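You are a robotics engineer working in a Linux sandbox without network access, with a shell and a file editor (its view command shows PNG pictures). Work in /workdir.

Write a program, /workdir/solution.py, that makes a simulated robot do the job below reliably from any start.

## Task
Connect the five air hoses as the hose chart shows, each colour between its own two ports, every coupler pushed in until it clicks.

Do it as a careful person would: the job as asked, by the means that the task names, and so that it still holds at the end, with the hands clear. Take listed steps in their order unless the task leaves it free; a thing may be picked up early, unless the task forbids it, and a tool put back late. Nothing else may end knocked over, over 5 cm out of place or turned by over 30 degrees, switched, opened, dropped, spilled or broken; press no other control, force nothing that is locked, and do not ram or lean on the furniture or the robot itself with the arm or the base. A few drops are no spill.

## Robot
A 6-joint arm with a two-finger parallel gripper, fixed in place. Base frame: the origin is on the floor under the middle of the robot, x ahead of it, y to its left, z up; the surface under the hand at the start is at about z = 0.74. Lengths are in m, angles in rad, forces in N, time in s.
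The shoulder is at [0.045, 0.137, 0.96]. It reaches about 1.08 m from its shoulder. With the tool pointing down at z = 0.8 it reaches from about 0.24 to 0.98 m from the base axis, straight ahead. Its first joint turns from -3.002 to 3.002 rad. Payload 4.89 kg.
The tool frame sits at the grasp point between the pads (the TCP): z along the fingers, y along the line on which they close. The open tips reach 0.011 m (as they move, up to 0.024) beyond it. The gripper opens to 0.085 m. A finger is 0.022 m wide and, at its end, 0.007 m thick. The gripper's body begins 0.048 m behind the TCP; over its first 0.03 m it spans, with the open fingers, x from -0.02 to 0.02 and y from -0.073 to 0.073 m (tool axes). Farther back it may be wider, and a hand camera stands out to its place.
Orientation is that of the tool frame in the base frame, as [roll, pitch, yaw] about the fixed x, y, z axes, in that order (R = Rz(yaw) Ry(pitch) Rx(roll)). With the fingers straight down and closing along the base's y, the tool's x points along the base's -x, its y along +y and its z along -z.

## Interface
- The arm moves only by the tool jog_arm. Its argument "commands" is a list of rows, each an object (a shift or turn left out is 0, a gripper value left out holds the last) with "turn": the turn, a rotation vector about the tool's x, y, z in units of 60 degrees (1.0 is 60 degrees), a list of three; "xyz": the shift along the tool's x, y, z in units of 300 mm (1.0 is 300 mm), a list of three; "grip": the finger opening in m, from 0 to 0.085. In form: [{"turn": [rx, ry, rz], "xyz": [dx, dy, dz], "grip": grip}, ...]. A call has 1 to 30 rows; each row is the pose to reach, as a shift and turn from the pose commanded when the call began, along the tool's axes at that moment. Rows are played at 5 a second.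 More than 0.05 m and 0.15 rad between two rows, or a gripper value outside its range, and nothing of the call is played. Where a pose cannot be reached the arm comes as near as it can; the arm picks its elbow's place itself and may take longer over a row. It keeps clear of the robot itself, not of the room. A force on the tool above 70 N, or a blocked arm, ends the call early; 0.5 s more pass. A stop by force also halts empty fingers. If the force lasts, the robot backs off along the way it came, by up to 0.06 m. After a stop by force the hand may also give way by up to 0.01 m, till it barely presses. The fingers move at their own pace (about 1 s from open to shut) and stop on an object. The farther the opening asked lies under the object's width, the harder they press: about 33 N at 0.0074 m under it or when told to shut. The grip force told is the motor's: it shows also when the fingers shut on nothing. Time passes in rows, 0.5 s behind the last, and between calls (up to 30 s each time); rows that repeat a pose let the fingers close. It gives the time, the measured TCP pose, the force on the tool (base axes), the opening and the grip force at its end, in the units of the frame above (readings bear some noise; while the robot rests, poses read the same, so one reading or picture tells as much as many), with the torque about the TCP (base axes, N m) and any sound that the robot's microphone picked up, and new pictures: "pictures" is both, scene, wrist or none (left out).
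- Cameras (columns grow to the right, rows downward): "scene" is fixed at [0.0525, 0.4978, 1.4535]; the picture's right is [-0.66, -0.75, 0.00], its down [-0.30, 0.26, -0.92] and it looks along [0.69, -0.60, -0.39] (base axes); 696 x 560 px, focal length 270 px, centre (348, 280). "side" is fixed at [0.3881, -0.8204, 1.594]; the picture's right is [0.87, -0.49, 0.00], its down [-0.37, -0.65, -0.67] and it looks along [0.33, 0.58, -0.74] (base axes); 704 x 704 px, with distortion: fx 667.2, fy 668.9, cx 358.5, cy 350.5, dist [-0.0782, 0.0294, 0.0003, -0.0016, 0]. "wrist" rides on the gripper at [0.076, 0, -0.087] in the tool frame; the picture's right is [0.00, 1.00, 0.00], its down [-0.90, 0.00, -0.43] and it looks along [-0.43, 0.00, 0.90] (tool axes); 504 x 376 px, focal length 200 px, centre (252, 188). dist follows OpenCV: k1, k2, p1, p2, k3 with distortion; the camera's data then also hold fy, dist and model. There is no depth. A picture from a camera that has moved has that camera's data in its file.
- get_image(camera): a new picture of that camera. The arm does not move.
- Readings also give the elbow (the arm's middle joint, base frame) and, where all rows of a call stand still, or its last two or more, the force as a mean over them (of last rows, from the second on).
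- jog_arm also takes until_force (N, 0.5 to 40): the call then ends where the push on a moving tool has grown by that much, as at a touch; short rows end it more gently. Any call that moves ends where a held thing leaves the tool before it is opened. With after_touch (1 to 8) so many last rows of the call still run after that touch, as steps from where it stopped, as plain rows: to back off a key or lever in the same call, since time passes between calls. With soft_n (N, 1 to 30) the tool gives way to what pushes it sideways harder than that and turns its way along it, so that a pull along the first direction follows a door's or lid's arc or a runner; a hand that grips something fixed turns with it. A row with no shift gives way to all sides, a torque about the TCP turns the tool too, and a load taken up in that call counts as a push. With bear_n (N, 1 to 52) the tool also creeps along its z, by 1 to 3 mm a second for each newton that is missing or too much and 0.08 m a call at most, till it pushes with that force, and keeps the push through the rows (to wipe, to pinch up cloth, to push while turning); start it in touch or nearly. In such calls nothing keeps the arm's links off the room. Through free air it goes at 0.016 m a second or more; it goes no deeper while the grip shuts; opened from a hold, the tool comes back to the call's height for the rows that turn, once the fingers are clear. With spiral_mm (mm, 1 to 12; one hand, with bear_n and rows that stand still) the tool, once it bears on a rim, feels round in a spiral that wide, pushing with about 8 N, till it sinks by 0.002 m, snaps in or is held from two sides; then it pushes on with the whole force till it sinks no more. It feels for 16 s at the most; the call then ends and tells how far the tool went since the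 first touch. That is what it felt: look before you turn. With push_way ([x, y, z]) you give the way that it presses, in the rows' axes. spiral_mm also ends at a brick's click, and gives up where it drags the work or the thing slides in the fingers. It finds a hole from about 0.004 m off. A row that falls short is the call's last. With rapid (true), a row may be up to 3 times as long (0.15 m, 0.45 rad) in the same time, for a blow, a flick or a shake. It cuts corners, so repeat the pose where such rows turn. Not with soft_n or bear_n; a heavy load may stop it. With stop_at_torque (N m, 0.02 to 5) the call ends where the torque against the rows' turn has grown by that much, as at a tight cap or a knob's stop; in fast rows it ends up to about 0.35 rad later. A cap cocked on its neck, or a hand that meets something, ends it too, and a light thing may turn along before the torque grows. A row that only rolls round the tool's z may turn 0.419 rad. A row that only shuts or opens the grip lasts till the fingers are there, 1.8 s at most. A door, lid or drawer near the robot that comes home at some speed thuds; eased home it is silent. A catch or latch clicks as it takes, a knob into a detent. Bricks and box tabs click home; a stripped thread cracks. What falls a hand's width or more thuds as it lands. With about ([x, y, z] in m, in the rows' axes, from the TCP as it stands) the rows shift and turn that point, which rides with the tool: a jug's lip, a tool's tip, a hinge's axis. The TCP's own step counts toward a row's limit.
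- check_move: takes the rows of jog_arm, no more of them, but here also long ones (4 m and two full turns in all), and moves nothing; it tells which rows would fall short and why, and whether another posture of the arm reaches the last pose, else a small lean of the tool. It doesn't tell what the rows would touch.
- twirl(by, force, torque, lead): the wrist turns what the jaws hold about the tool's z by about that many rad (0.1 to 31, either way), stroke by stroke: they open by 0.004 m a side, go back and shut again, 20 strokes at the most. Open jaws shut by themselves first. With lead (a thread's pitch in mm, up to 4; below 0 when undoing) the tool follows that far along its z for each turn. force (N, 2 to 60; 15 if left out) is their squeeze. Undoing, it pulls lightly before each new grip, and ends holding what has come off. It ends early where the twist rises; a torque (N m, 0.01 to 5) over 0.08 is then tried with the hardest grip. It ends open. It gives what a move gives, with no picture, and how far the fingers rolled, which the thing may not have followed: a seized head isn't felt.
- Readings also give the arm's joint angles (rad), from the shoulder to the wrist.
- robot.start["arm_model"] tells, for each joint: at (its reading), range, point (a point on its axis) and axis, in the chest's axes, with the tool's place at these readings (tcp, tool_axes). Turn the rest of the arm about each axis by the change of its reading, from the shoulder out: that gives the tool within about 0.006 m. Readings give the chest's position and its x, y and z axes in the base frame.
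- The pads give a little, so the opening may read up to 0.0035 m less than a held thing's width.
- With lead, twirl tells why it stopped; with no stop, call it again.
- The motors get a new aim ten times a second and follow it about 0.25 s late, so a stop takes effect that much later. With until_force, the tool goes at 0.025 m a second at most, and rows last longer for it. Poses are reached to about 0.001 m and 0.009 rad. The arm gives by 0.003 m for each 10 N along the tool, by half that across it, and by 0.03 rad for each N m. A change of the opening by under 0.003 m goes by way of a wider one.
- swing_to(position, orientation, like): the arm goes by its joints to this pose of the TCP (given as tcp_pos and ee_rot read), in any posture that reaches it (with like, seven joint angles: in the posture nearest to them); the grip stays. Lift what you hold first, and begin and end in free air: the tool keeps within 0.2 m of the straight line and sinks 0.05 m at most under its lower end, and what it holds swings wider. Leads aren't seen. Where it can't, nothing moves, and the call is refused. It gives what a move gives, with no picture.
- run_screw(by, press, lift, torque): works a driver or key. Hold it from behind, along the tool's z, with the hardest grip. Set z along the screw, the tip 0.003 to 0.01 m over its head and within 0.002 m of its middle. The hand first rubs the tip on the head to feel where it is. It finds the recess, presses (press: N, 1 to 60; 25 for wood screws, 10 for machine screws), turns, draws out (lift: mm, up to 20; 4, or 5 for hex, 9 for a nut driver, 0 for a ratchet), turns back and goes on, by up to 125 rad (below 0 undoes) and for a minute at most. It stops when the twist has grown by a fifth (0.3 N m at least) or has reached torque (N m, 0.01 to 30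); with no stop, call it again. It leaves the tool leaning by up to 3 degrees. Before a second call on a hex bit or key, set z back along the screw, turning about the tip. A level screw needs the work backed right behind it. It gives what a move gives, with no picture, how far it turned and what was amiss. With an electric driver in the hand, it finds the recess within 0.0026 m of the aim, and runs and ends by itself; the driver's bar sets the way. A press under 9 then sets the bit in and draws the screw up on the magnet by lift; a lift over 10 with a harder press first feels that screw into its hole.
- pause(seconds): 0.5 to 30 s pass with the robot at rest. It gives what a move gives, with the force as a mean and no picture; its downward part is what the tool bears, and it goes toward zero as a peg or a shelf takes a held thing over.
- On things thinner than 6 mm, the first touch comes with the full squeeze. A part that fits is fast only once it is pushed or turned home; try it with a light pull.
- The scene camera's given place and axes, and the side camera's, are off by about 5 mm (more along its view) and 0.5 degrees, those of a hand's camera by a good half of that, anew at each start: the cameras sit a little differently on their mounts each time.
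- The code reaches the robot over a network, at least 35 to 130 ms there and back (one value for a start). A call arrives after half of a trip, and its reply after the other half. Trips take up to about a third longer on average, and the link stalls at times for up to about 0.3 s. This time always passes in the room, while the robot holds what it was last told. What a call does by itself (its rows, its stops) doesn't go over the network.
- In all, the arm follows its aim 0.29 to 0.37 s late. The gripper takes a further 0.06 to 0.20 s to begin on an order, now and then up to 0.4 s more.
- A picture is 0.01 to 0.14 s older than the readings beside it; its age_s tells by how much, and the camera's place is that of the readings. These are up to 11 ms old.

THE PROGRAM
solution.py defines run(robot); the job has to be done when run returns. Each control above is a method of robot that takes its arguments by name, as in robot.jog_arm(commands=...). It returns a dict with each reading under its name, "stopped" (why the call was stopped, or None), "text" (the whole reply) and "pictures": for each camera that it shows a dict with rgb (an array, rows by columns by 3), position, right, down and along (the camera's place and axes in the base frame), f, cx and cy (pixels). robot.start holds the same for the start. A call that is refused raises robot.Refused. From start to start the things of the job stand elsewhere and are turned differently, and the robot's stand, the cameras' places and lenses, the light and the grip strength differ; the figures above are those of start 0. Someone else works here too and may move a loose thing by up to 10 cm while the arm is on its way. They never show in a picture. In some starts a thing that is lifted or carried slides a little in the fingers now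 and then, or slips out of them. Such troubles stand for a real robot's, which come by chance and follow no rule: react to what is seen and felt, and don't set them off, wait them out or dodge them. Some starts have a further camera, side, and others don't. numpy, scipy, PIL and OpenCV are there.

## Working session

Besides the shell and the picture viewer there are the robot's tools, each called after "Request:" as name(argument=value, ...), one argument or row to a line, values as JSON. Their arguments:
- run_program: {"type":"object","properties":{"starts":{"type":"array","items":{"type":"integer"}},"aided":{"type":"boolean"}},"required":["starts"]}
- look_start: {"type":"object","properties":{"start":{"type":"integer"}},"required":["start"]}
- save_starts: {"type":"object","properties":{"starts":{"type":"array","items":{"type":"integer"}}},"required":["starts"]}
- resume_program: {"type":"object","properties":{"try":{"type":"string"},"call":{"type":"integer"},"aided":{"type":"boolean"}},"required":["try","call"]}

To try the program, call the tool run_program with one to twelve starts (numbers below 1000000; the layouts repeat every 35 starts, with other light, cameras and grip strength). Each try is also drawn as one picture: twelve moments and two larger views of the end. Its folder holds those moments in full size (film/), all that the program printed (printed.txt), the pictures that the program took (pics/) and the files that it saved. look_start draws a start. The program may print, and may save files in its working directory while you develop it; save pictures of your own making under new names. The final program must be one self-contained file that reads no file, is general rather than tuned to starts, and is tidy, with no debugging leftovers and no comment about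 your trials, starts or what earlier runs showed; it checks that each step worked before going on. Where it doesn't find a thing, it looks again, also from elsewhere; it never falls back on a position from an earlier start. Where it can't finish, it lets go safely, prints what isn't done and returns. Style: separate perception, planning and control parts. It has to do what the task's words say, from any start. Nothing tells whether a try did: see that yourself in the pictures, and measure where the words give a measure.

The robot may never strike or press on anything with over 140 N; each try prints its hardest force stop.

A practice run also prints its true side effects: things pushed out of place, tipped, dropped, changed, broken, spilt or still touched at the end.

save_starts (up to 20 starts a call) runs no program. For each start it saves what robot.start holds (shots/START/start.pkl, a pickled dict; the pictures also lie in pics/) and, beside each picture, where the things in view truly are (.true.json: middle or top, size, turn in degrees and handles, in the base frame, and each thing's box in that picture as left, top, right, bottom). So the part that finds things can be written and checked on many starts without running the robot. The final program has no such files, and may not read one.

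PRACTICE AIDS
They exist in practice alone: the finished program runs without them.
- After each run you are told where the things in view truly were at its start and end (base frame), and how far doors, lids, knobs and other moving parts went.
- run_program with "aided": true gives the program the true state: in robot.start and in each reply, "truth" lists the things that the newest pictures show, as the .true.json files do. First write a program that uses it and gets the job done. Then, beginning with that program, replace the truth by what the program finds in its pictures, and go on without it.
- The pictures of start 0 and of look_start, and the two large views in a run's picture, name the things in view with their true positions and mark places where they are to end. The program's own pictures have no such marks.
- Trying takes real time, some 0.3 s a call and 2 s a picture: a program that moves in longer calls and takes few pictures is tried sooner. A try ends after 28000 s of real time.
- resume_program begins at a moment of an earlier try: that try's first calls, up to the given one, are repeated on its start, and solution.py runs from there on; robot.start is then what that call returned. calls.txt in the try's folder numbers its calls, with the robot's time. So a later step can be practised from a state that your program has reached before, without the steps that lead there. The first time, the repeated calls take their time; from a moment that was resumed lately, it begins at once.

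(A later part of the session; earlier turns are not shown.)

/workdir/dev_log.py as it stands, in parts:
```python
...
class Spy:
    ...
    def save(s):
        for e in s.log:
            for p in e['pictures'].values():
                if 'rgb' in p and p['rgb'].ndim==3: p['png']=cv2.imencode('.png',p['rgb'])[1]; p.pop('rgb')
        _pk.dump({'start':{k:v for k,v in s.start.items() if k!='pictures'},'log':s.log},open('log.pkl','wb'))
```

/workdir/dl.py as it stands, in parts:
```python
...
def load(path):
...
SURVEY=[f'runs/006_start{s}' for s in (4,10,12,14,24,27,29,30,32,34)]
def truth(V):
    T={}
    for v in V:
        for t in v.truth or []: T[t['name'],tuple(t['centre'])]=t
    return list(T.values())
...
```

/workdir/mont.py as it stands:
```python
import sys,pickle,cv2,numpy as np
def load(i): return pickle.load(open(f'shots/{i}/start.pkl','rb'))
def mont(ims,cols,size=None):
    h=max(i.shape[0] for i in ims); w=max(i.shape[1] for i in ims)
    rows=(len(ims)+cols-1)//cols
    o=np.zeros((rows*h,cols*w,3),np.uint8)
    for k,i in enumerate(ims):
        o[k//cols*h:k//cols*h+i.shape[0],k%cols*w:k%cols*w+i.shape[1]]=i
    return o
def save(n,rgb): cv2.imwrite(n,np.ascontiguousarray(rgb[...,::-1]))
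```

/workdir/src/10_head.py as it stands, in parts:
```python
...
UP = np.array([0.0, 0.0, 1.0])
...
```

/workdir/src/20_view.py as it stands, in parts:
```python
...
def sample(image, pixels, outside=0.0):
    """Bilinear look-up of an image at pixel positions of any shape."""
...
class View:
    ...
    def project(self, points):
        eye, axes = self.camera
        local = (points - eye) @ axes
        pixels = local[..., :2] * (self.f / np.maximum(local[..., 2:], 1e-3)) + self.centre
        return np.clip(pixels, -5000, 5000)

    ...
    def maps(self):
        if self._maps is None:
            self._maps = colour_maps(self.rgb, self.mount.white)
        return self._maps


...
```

View /workdir/v/a.png

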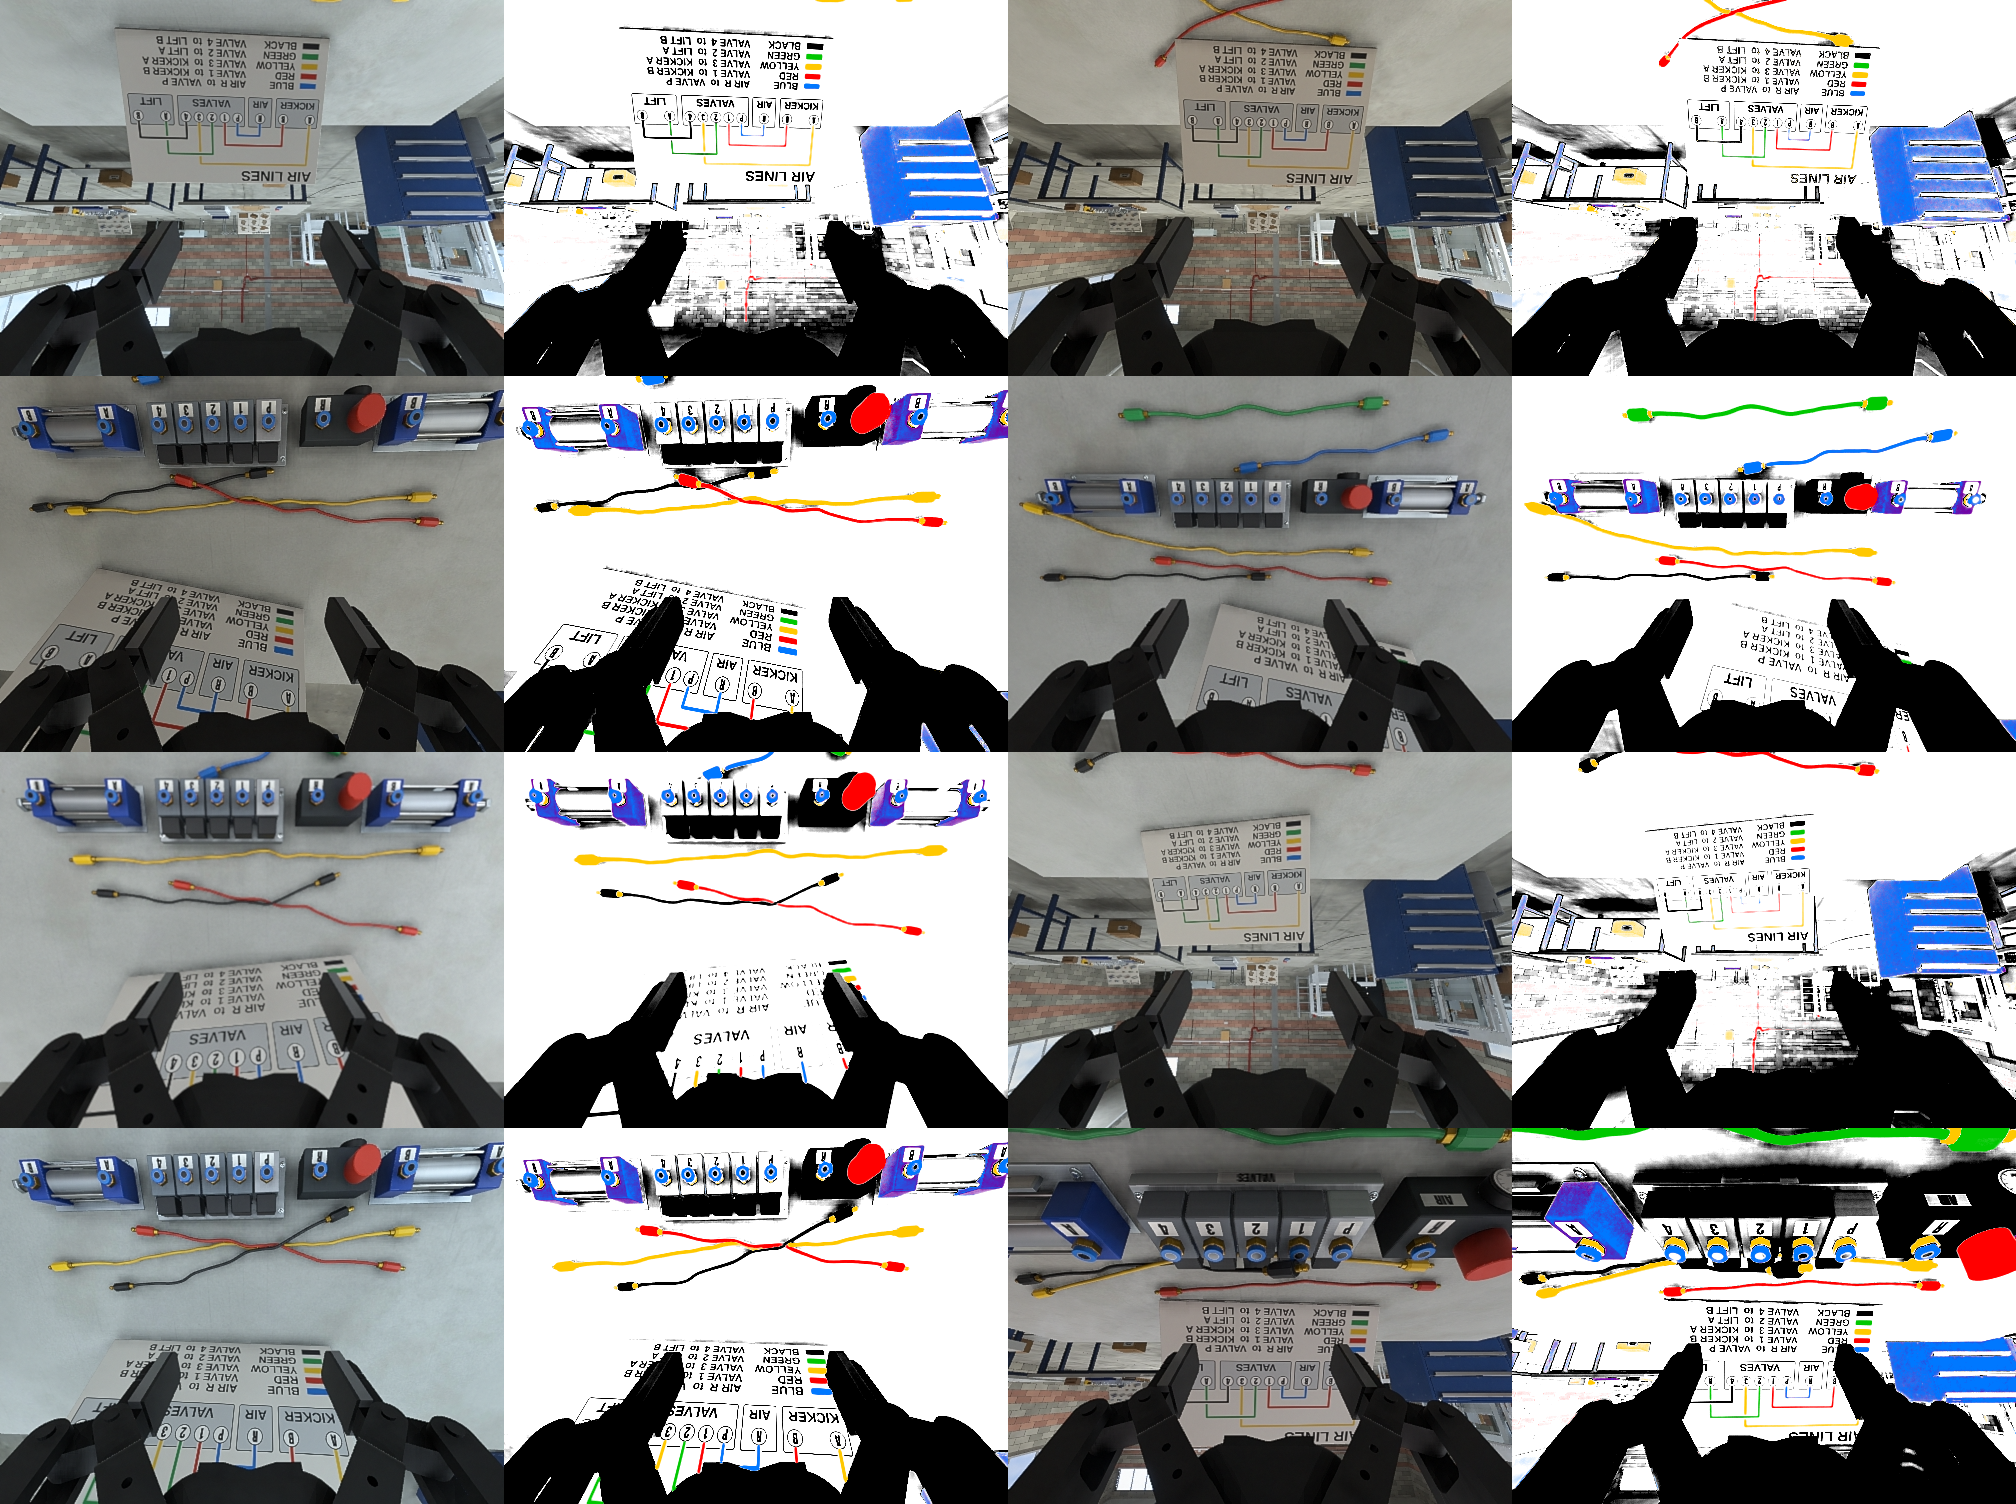

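```bash
cd /workdir; python3 -c "
from dl import *
ims=[]
for p in (SURVEY[0],SURVEY[1],SURVEY[3],SURVEY[6]):
    D,V,rig,m=load(p); t=[t for t in truth(V) if 'chart' in t['name']][0]; print(t)
    yaw=np.radians(t['yaw']); right=np.array([np.cos(yaw),np.sin(yaw),0]); back=np.cross(UP,right)
    for lean in (np.radians(20),):
        up=UP*np.cos(lean)+back*np.sin(lean)
        g=np.array(t['centre'])+np.arange(-220,220,.5)[None,:,None]*1e-3*right+np.arange(160,-160,-.5)[:,None,None]*1e-3*up
        ims.append(sample(V[1].rgb,V[1].project(g)))
save('v/a.png',mont(ims,2))
"
```

```text
{'name': 'hose chart', 'centre': [1.023, -0.188, 0.873], 'size': [0.42, 0.193, 0.265], 'yaw': -93.0, 'tilt': 0, 'foot_top_z': [0.74, 1.005]}
{'name': 'hose chart', 'centre': [1.091, -0.05, 0.873], 'size': [0.42, 0.193, 0.265], 'yaw': -93.0, 'tilt': 0, 'foot_top_z': [0.74, 1.005]}
{'name': 'hose chart', 'centre': [1.072, -0.09, 0.873], 'size': [0.42, 0.193, 0.265], 'yaw': -105.0, 'tilt': 0, 'foot_top_z': [0.74, 1.005]}
{'name': 'hose chart', 'centre': [1.037, -0.357, 0.873], 'size': [0.42, 0.193, 0.265], 'yaw': -92.0, 'tilt': 0, 'foot_top_z': [0.74, 1.005]}
```

View /workdir/v/a.png

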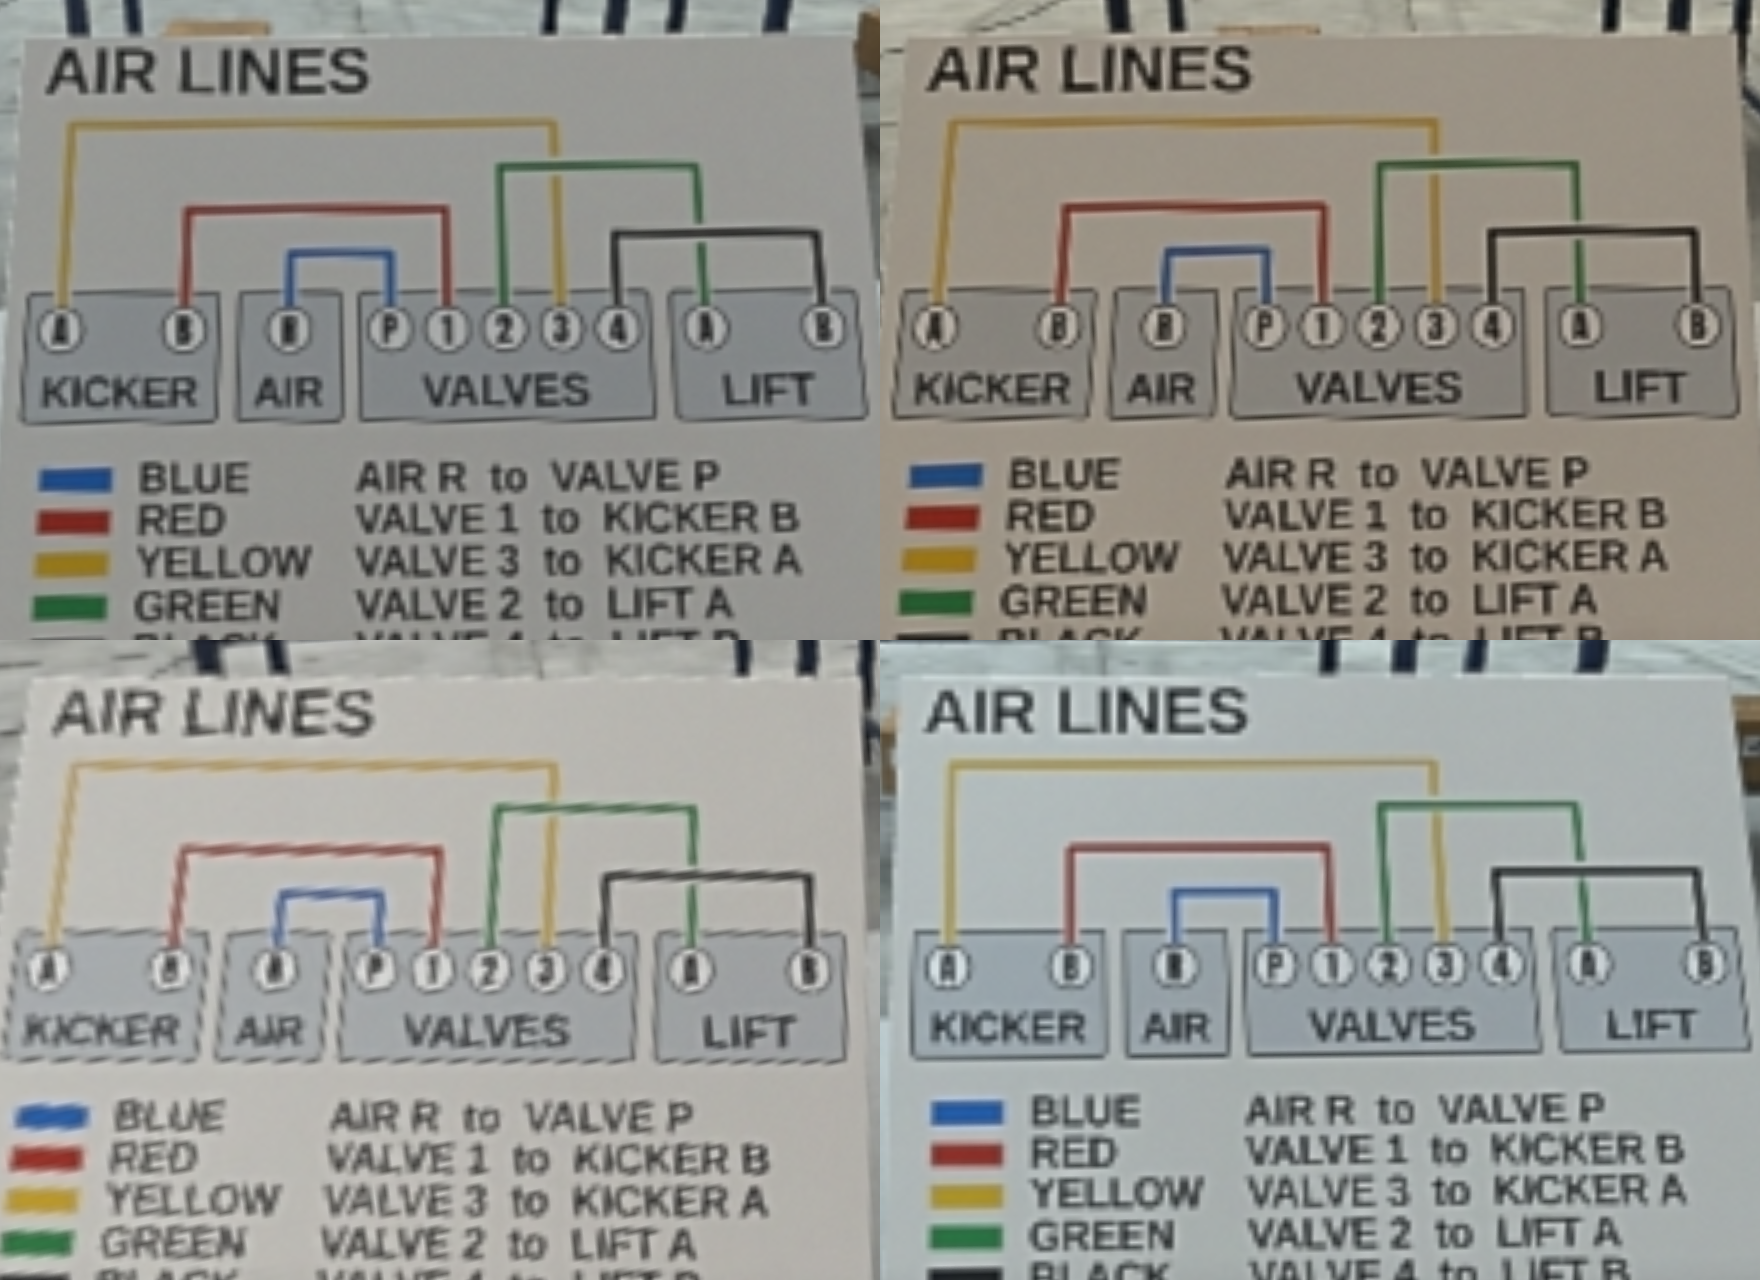

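```bash
cd /workdir; python3 -c "
from dl import *
ims=[]
for p in (SURVEY[0],SURVEY[6]):
    D,V,rig,m=load(p); t=[t for t in truth(V) if 'chart' in t['name']][0]
    yaw=np.radians(t['yaw']); right=np.array([np.cos(yaw),np.sin(yaw),0]); back=np.cross(UP,right)
    lean=np.radians(35)
    up=UP*np.cos(lean)+back*np.sin(lean); foot=np.array(t['centre'])-back*0.0965; foot[2]=0.742
    g=foot+np.arange(-220,220,.5)[None,:,None]*1e-3*right+np.arange(330,-10,-.5)[:,None,None]*1e-3*up
    ims.append(sample(V[1].rgb,V[1].project(g)))
save('v/a.png',mont(ims,2))
"
```

```text
(no output)
```

View /workdir/v/a.png

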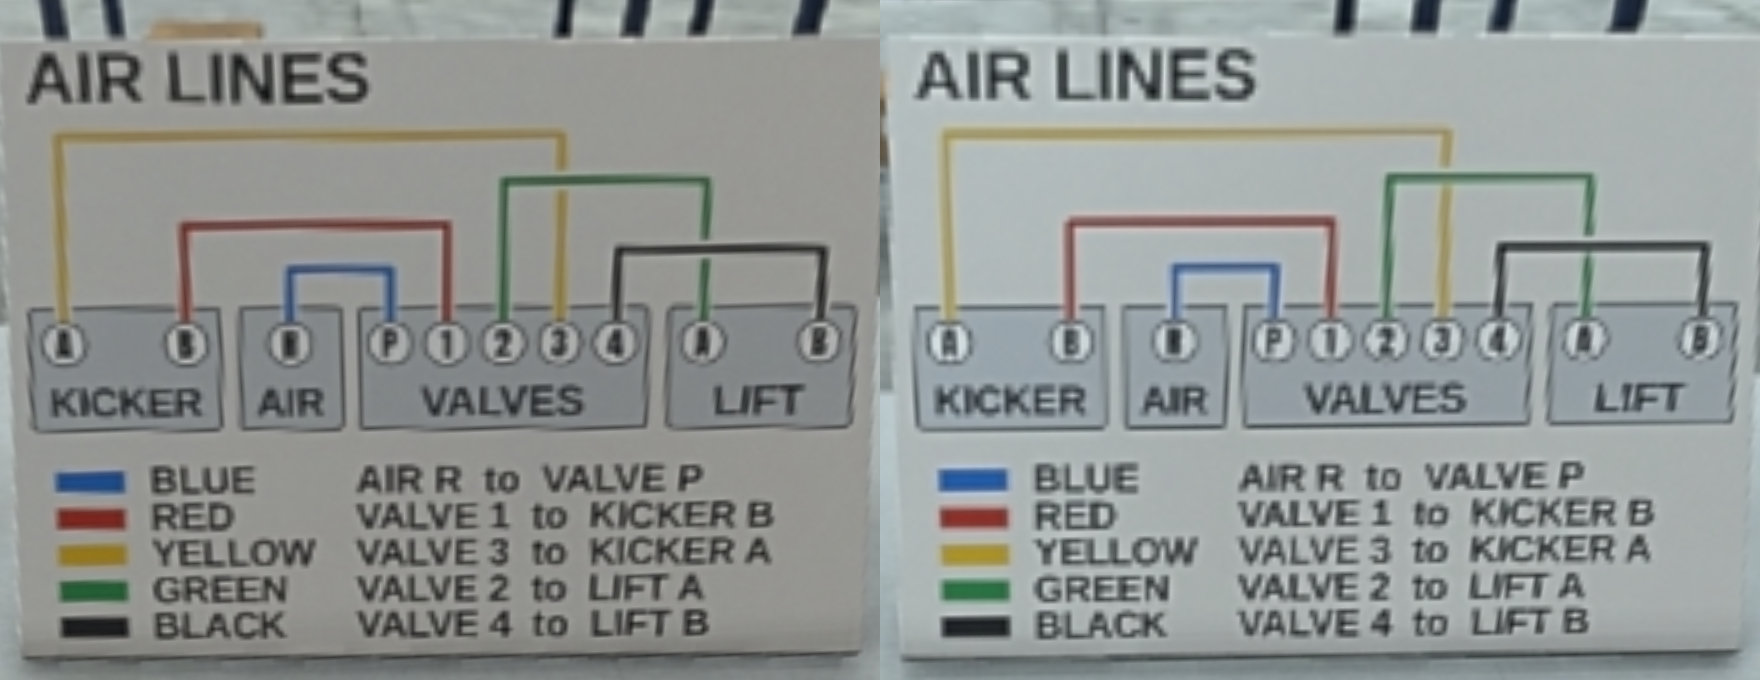

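```bash
cd /workdir; python3 -c "
from dl import *
from scipy.signal import find_peaks
for p in (SURVEY[0],SURVEY[1],SURVEY[3],SURVEY[6],SURVEY[9]):
    D,V,rig,m=load(p); t=[t for t in truth(V) if 'chart' in t['name']][0]
    yaw=np.radians(t['yaw']); right=np.array([np.cos(yaw),np.sin(yaw),0]); back=np.cross(UP,right)
    lean=np.radians(30)
    up=UP*np.cos(lean)+back*np.sin(lean); foot=np.array(t['centre'])-back*0.0965; foot[2]=0.742
    xs=np.arange(-220,220,.5); ys=np.arange(330,-10,-.5)
    g=foot+xs[None,:,None]*1e-3*right+ys[:,None,None]*1e-3*up
    px=V[1].project(g); s=''
    for c in ('blue','red','gold','green'):
        M=sample(V[1].maps[c],px)*((ys<110)&(ys>10))[:,None]*(xs<-140); s+=' %s %.1f %.1f'%(c,(M*xs).sum()/M.sum(),(M*ys[:,None]).sum()/M.sum())
    im=sample(V[1].rgb,px).astype(float); dark=-im.min(2)
    row=dark[(ys>176)&(ys<184)].mean(0); k,_=find_peaks(row,prominence=25,distance=20)
    col=dark[:,(xs>-150)&(xs<-140)].mean(1); k2,_=find_peaks(col,prominence=15,distance=10)
    print(s,xs[k],ys[k2])
"
```

```text
 blue -172.3 90.5 red -172.7 72.0 gold -172.5 53.9 green -172.5 35.6 [-183.  -124.5  -73.5  -25.5    2.5   29.    56.5   84.   126.5  182.5] [292.  277.5 258.5 176.5 135.5 125.5 117.5  96.   78.5  60.   36.5  13.
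   1. ]
 blue -172.2 91.7 red -172.1 73.3 gold -172.0 54.9 green -172.3 36.5 [-183.  -124.   -74.   -24.     2.    29.5   57.    84.   126.5  184. ] [317.5 294.5 277.5 260.  176.  136.5 126.  117.5  93.   78.5  61.   37.5
   2. ]
 blue -172.1 90.9 red -172.3 72.4 gold -172.6 54.2 green -172.6 35.8 [-183.  -124.   -73.5  -25.     1.5   29.    56.5   84.5  126.5  183.5] [306.  292.  286.  277.5 258.  175.5 135.  125.5 116.5  92.5  71.   59.5
  38.5  19.    0.5]
 blue -172.7 90.9 red -172.5 72.0 gold -172.1 53.5 green -172.1 35.5 [-184.  -124.   -74.   -25.     2.    29.    56.    83.   125.5  182.5] [327.5 291.5 275.5 257.  175.5 134.5 125.5 116.   95.5  78.   60.5  37.
   1. ]
 blue -172.4 91.3 red -172.5 72.8 gold -172.0 54.7 green -171.7 36.3 [-183.  -124.5  -73.   -25.     1.5   30.    56.5   83.5   99.   127.
  146.5  183.   197.   212. ] [320.5 293.5 275.5 259.5 176.  136.  127.5 118.   87.5  78.5  61.5  36.5
   1. ]
```

```bash
cd /workdir; ls; cat build.sh; wc -l src/*.py; cat src/10_head.py
```

```text
boxes.py
build.sh
d1.py
d2.py
d3.py
dev_log.py
dev_survey.py
dl.py
exp_lib.py
mont.py
pics
runs
shots
show.py
sol.py
solution.py
src
start0
t_rig.py
v
#!/bin/bash
# build.sh [dev tail]: solution.py = src parts (+ dev tail)
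cat src/*.py > sol.py
cat sol.py $@ > solution.py
  113 src/10_head.py
  160 src/20_view.py
   71 src/50_kin.py
   53 src/70_arm.py
  397 total
"""Connect five air hoses to the ports that the hose chart names.

A coupler is gripped at a slant, so that the hand can stand it upright and push it into its
port from the side of the row. Everything is located with the wrist camera.
"""
from collections import namedtuple

import cv2
import numpy as np
from scipy import ndimage
from scipy.optimize import least_squares
from scipy.spatial import cKDTree
from scipy.spatial.transform import Rotation

# ======================================================================================
# The parts (lengths in m)
# ======================================================================================

COLOURS = ("blue", "red", "yellow", "green", "black")
PORT_NAMES = ("KICKER A", "KICKER B", "AIR R", "VALVE P", "VALVE 1", "VALVE 2", "VALVE 3",
              "VALVE 4", "LIFT A", "LIFT B")
HOSE_LENGTH = {"blue": 0.26, "red": 0.37, "yellow": 0.54, "green": 0.32, "black": 0.35}
HOSE_RADIUS = 0.0025
NOMINAL_TABLE = 0.74

# The rig's own frame: u along the row from port KICKER A, v across it to the chart, w up.
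PORT_HEIGHT = 0.0564
PORTS = np.array([(u, -0.0009 * (u == 0.220), PORT_HEIGHT) for u in
                  (0.0, 0.110, 0.220, 0.288, 0.324, 0.360, 0.396, 0.432, 0.505, 0.615)])
KNOB_TOP = np.array([0.171, -0.001, 0.072])
RIG_BOXES = 1e-3 * np.array([
    (-14, 124, -28, 15, 0, 48), (-18, 128, -39, 27, 0, 4), (-48, -14, -14, 2, 17, 35),
    (25, 85, -37, -28, 0, 20), (491, 629, -28, 15, 0, 48), (487, 633, -39, 27, 0, 4),
    (629, 663, -14, 2, 17, 35), (530, 590, -37, -28, 0, 20), (145, 238, -30, 15, 0, 48),
    (155, 187, -17, 15, 48, 73), (154, 188, -42, -30, 8, 42), (271, 449, -32, 15, 0, 48),
    (273, 447, 15, 42, 0, 44), (261, 459, -34, 42, 0, 15),
]).reshape(-1, 3, 2)

# A coupler, measured back from the tip of its nipple.
NIPPLE_END, BODY_FLAT_END, BODY_END, NUT_END = 0.011, 0.0355, 0.039, 0.0445
NIPPLE_RADIUS, BODY_RADIUS, NUT_RADIUS = 0.0033, 0.0075, 0.0043
GRIP_AT = 0.025

UP = np.array([0.0, 0.0, 1.0])
FINGERS_DOWN = np.diag([-1.0, 1.0, -1.0])

Pose = namedtuple("Pose", "p R")
Coupler = namedtuple("Coupler", "colour tip axis score")


def unit(v):
    return v / (np.linalg.norm(v, axis=-1, keepdims=True) + 1e-12)


def turn(vector):
    return Rotation.from_rotvec(vector).as_matrix()


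def turn_vector(matrix):
    return Rotation.from_matrix(matrix).as_rotvec()


def across(axis, hint=UP):
    """The unit vector at right angles to the axis that is nearest to the hint."""
    side = hint - axis * (axis @ hint)
    return unit(side if np.linalg.norm(side) > 1e-3 else np.cross(axis, [0.0, 1.0, 0.1]))


def behind_tip(coupler, distance):
    return coupler.tip - np.multiply.outer(distance, coupler.axis)


def box_distance(points, boxes):
    """Signed distance from points to the nearest of some axis-aligned boxes."""
    nearest = np.full(points.shape[:-1], np.inf)
    for box in boxes:
        gap = np.maximum(box[:, 0] - points, points - box[:, 1])
        outside = np.linalg.norm(np.maximum(gap, 0), axis=-1)
        nearest = np.minimum(nearest, outside + np.minimum(gap.max(axis=-1), 0))
    return nearest


class Rig:
    """Where the row of cylinders and valves stands."""

    def __init__(self, origin, yaw):
        self.origin, self.yaw = np.array(origin, float), yaw
        self.axes = turn(UP * yaw)
        self.along, self.back = self.axes[:, 0], self.axes[:, 1]
        self.table = self.origin[2]
        self.ports = self.to_base(PORTS)

    def to_base(self, points):
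        return self.origin + np.asarray(points) @ self.axes.T

    def to_rig(self, points):
        return (points - self.origin) @ self.axes

    def distance(self, points):
        return box_distance(self.to_rig(points), RIG_BOXES)

    def hides(self, eye, points, shrink=0.002):
        """Whether the rig stands between the eye and each point."""
        start = self.to_rig(eye)
        ray = self.to_rig(points) - start + 1e-9
        hidden = np.zeros(points.shape[:-1], bool)
        for box in RIG_BOXES:
            a, b = (box[:, 0] + shrink - start) / ray, (box[:, 1] - shrink - start) / ray
            enter, leave = np.minimum(a, b).max(axis=-1), np.maximum(a, b).min(axis=-1)
            hidden |= (enter < leave) & (enter < 1)
        return hidden
```

```bash
cd /workdir; cat src/20_view.py
```

```text
# ======================================================================================
# Perception
# ======================================================================================

def ramp(value, low, high):
    return np.clip((value - low) / (high - low), 0, 1)


def sample(image, pixels, outside=0.0):
    """Bilinear look-up of an image at pixel positions of any shape."""
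    flat = pixels.reshape(-1, 2).astype(np.float32)
    padded = np.resize(flat, (-(-len(flat) // 1024), 1024, 2))
    values = cv2.remap(image, padded, None, cv2.INTER_LINEAR, borderValue=(outside,) * 4)
    values = values.reshape((-1,) + image.shape[2:])[:len(flat)]
    return values.reshape(pixels.shape[:-1] + image.shape[2:])


class Mount:
    """How the wrist camera truly sits, against its given place, and the light's colour."""

    def __init__(self):
        self.shift, self.twist, self.white = np.zeros(3), np.eye(3), None


class View:
    """One picture of the wrist camera."""

    def __init__(self, picture, tool, opening, mount):
        self.rgb, self.tool, self.opening, self.mount = picture["rgb"], tool, opening, mount
        self.given = Pose(np.array(picture["position"], float),
                          np.array([picture[key] for key in ("right", "down", "along")]).T)
        self.f = picture["f"]
        self.centre = np.array([picture["cx"], picture["cy"]]) - 0.5
        self._maps = None

    @property
    def camera(self):
        return Pose(self.given.p + self.given.R @ self.mount.shift, self.given.R @ self.mount.twist)

    def depth(self, points):
        eye, axes = self.camera
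        return (points - eye) @ axes[:, 2]

    def project(self, points):
        eye, axes = self.camera
        local = (points - eye) @ axes
        pixels = local[..., :2] * (self.f / np.maximum(local[..., 2:], 1e-3)) + self.centre
        return np.clip(pixels, -5000, 5000)

    def rays(self, pixels):
        flat = (np.asarray(pixels, float) - self.centre) / self.f
        return np.concatenate([flat, np.ones_like(flat[..., :1])], axis=-1) @ self.camera.R.T

    def on_level(self, pixels, height):
        rays, eye = self.rays(pixels), self.camera.p
        return eye + rays * ((height - eye[2]) / rays[..., 2:])

    @property
    def maps(self):
        if self._maps is None:
            self._maps = colour_maps(self.rgb, self.mount.white)
        return self._maps


def table_colour(view):
    """The colour of the bare table: the commonest of the paler greys."""
    pixels = view.rgb[:view.rgb.shape[0] * 3 // 5].reshape(-1, 3).astype(np.float32)
    level = pixels.mean(axis=1)
    pale = (level > np.percentile(level, 55)) & (level < np.percentile(level, 90))
    return np.median(pixels[pale], axis=0)


def colour_maps(rgb, white):
    """For each colour, how surely (0 to 1) each pixel shows it."""
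    image = rgb.astype(np.float32) / white.astype(np.float32)
    r, g, b = image[..., 0], image[..., 1], image[..., 2]
    top = image.max(axis=2) + 0.12
    return {
        "blue": ramp(np.minimum(b - r, 2.6 * (g - r)) / top, 0.2, 0.45) * ramp((b - g) / top, 0.05, 0.15),
        "navy": ramp((b - g) / top, 0.2, 0.35),
        "red": ramp((r - g) / top, 0.2, 0.42) * ramp((g - b) / top, 0.24, 0.14),
        "green": ramp((g - np.maximum(r, b)) / top, 0.08, 0.25),
        "gold": ramp((g - b) / top, 0.12, 0.3) * ramp((r - g) / top, -0.08, 0.02),
        "black": ramp(top - 0.12, 0.62, 0.44) * ramp((top - 0.12 - image.min(axis=2)) / top, 0.28, 0.16),
    }


def find_rig(view):
    """The rig's rough place, from its red knob, blue port rings and cylinder caps, or None."""
    rings = cv2.GaussianBlur(view.maps["blue"], (0, 0), 1.5)
    navy = cv2.GaussianBlur(view.maps["navy"], (0, 0), 1.5)
    caps = np.array([(u + du, v, 0.048) for u in PORTS[[0, 1, 8, 9], 0]
                     for du in (-0.011, 0.011) for v in (-0.024, 0.011)])
    _, _, stats, middles = cv2.connectedComponentsWithStats((view.maps["red"] > 0.5).astype(np.uint8))
    steps = np.arange(-0.016, 0.0161, 0.002)
    shifts = np.array([(dx, dy, 0) for dx in steps for dy in steps])
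    best, best_score = None, 0.3
    for middle in middles[1:][stats[1:, cv2.CC_STAT_AREA] > 30]:
        knob = view.on_level(middle, NOMINAL_TABLE + KNOB_TOP[2] - 0.005)
        knob[2] = NOMINAL_TABLE + KNOB_TOP[2]
        for yaw in np.radians(np.arange(-150, -30, 0.5)):
            axes = turn(UP * yaw)
            origins = (knob - axes @ KNOB_TOP + shifts)[:, None]
            score = (sample(rings, view.project(origins + PORTS @ axes.T)).mean(axis=1)
                     + 0.4 * sample(navy, view.project(origins + caps @ axes.T)).mean(axis=1))
            if score.max() > best_score:
                best, best_score = Rig(origins[score.argmax(), 0], yaw), score.max()
    return best


def find_ring(view, port, reach):
    """The pixel of the middle of the port ring within reach of the expected place, or None."""
    cell, half = 0.0004, 18
    span = np.arange(-half - round(reach / cell), half + round(reach / cell) + 1) * cell
    grid = port + np.stack(np.broadcast_arrays(span[None, :], span[:, None], 0.0), axis=-1)
    pixels = view.project(grid)
    if view.depth(port) > 0.3 or pixels.min() < 0 or np.any(pixels > view.rgb.shape[1::-1]):
        return None
    patch = sample(view.rgb.astype(np.float32) / view.mount.white.astype(np.float32), pixels)
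    blueness = np.minimum(patch[..., 2] - patch[..., 0], 2.2 * (patch[..., 1] - patch[..., 0]))
    blueness /= patch[..., 2] + 0.15
    radius = np.hypot(*np.mgrid[-half:half + 1, -half:half + 1]) * cell
    pattern = ramp(radius, 0.0035, 0.0051).astype(np.float32)
    match = cv2.matchTemplate(blueness, pattern, cv2.TM_CCOEFF_NORMED, mask=(radius < 0.0063).astype(np.uint8))
    match = np.nan_to_num(match, posinf=0, neginf=0)
    row, col = np.unravel_index(match.argmax(), match.shape)
    if match[row, col] < 0.8 or not (0 < row < len(match) - 1 and 0 < col < len(match) - 1):
        return None
    if blueness[row:row + 2 * half + 1, col:col + 2 * half + 1][abs(radius - 0.0056) < 0.0006].mean() < 0.2:
        return None
    fine = [0.5 * (a - c) / (a - 2 * b + c)
            for a, b, c in (match[row, col - 1:col + 2], match[row - 1:row + 2, col])]
    return view.project(grid[row + half, col + half] + cell * np.array(fine + [0]))


def calibrate(views, rig, mount):
    """Fits the rig's place and the camera's mount to the rings; None if too few are seen."""
    state = np.r_[rig.origin, rig.yaw, mount.shift, turn_vector(mount.twist)]

    def apply(x):
        mount.shift, mount.twist = x[4:7], turn(x[7:10])
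        return Rig(x[:3], x[3])

    def misfit(x):
        ports = apply(x).ports
        errors = [view.project(ports[port]) - pixel for view, port, pixel in seen]
        return np.r_[np.ravel(errors), x[4:7] / 0.03, x[7:10] / 0.05]

    for reach in (0.012, 0.005, 0.002):
        seen = [(view, i, find_ring(view, port, reach)) for view in views for i, port in enumerate(rig.ports)]
        seen = [entry for entry in seen if entry[2] is not None]
        if len(seen) < 10 or len({id(entry[0]) for entry in seen}) < 3:
            return None
        for scale in (2.0, 0.3):
            fit = least_squares(misfit, state, loss="cauchy", f_scale=scale, x_scale=1e-3)
            state = fit.x
        rig = apply(state)
    return rig if np.median(np.abs(fit.fun)) < 0.4 else None
```

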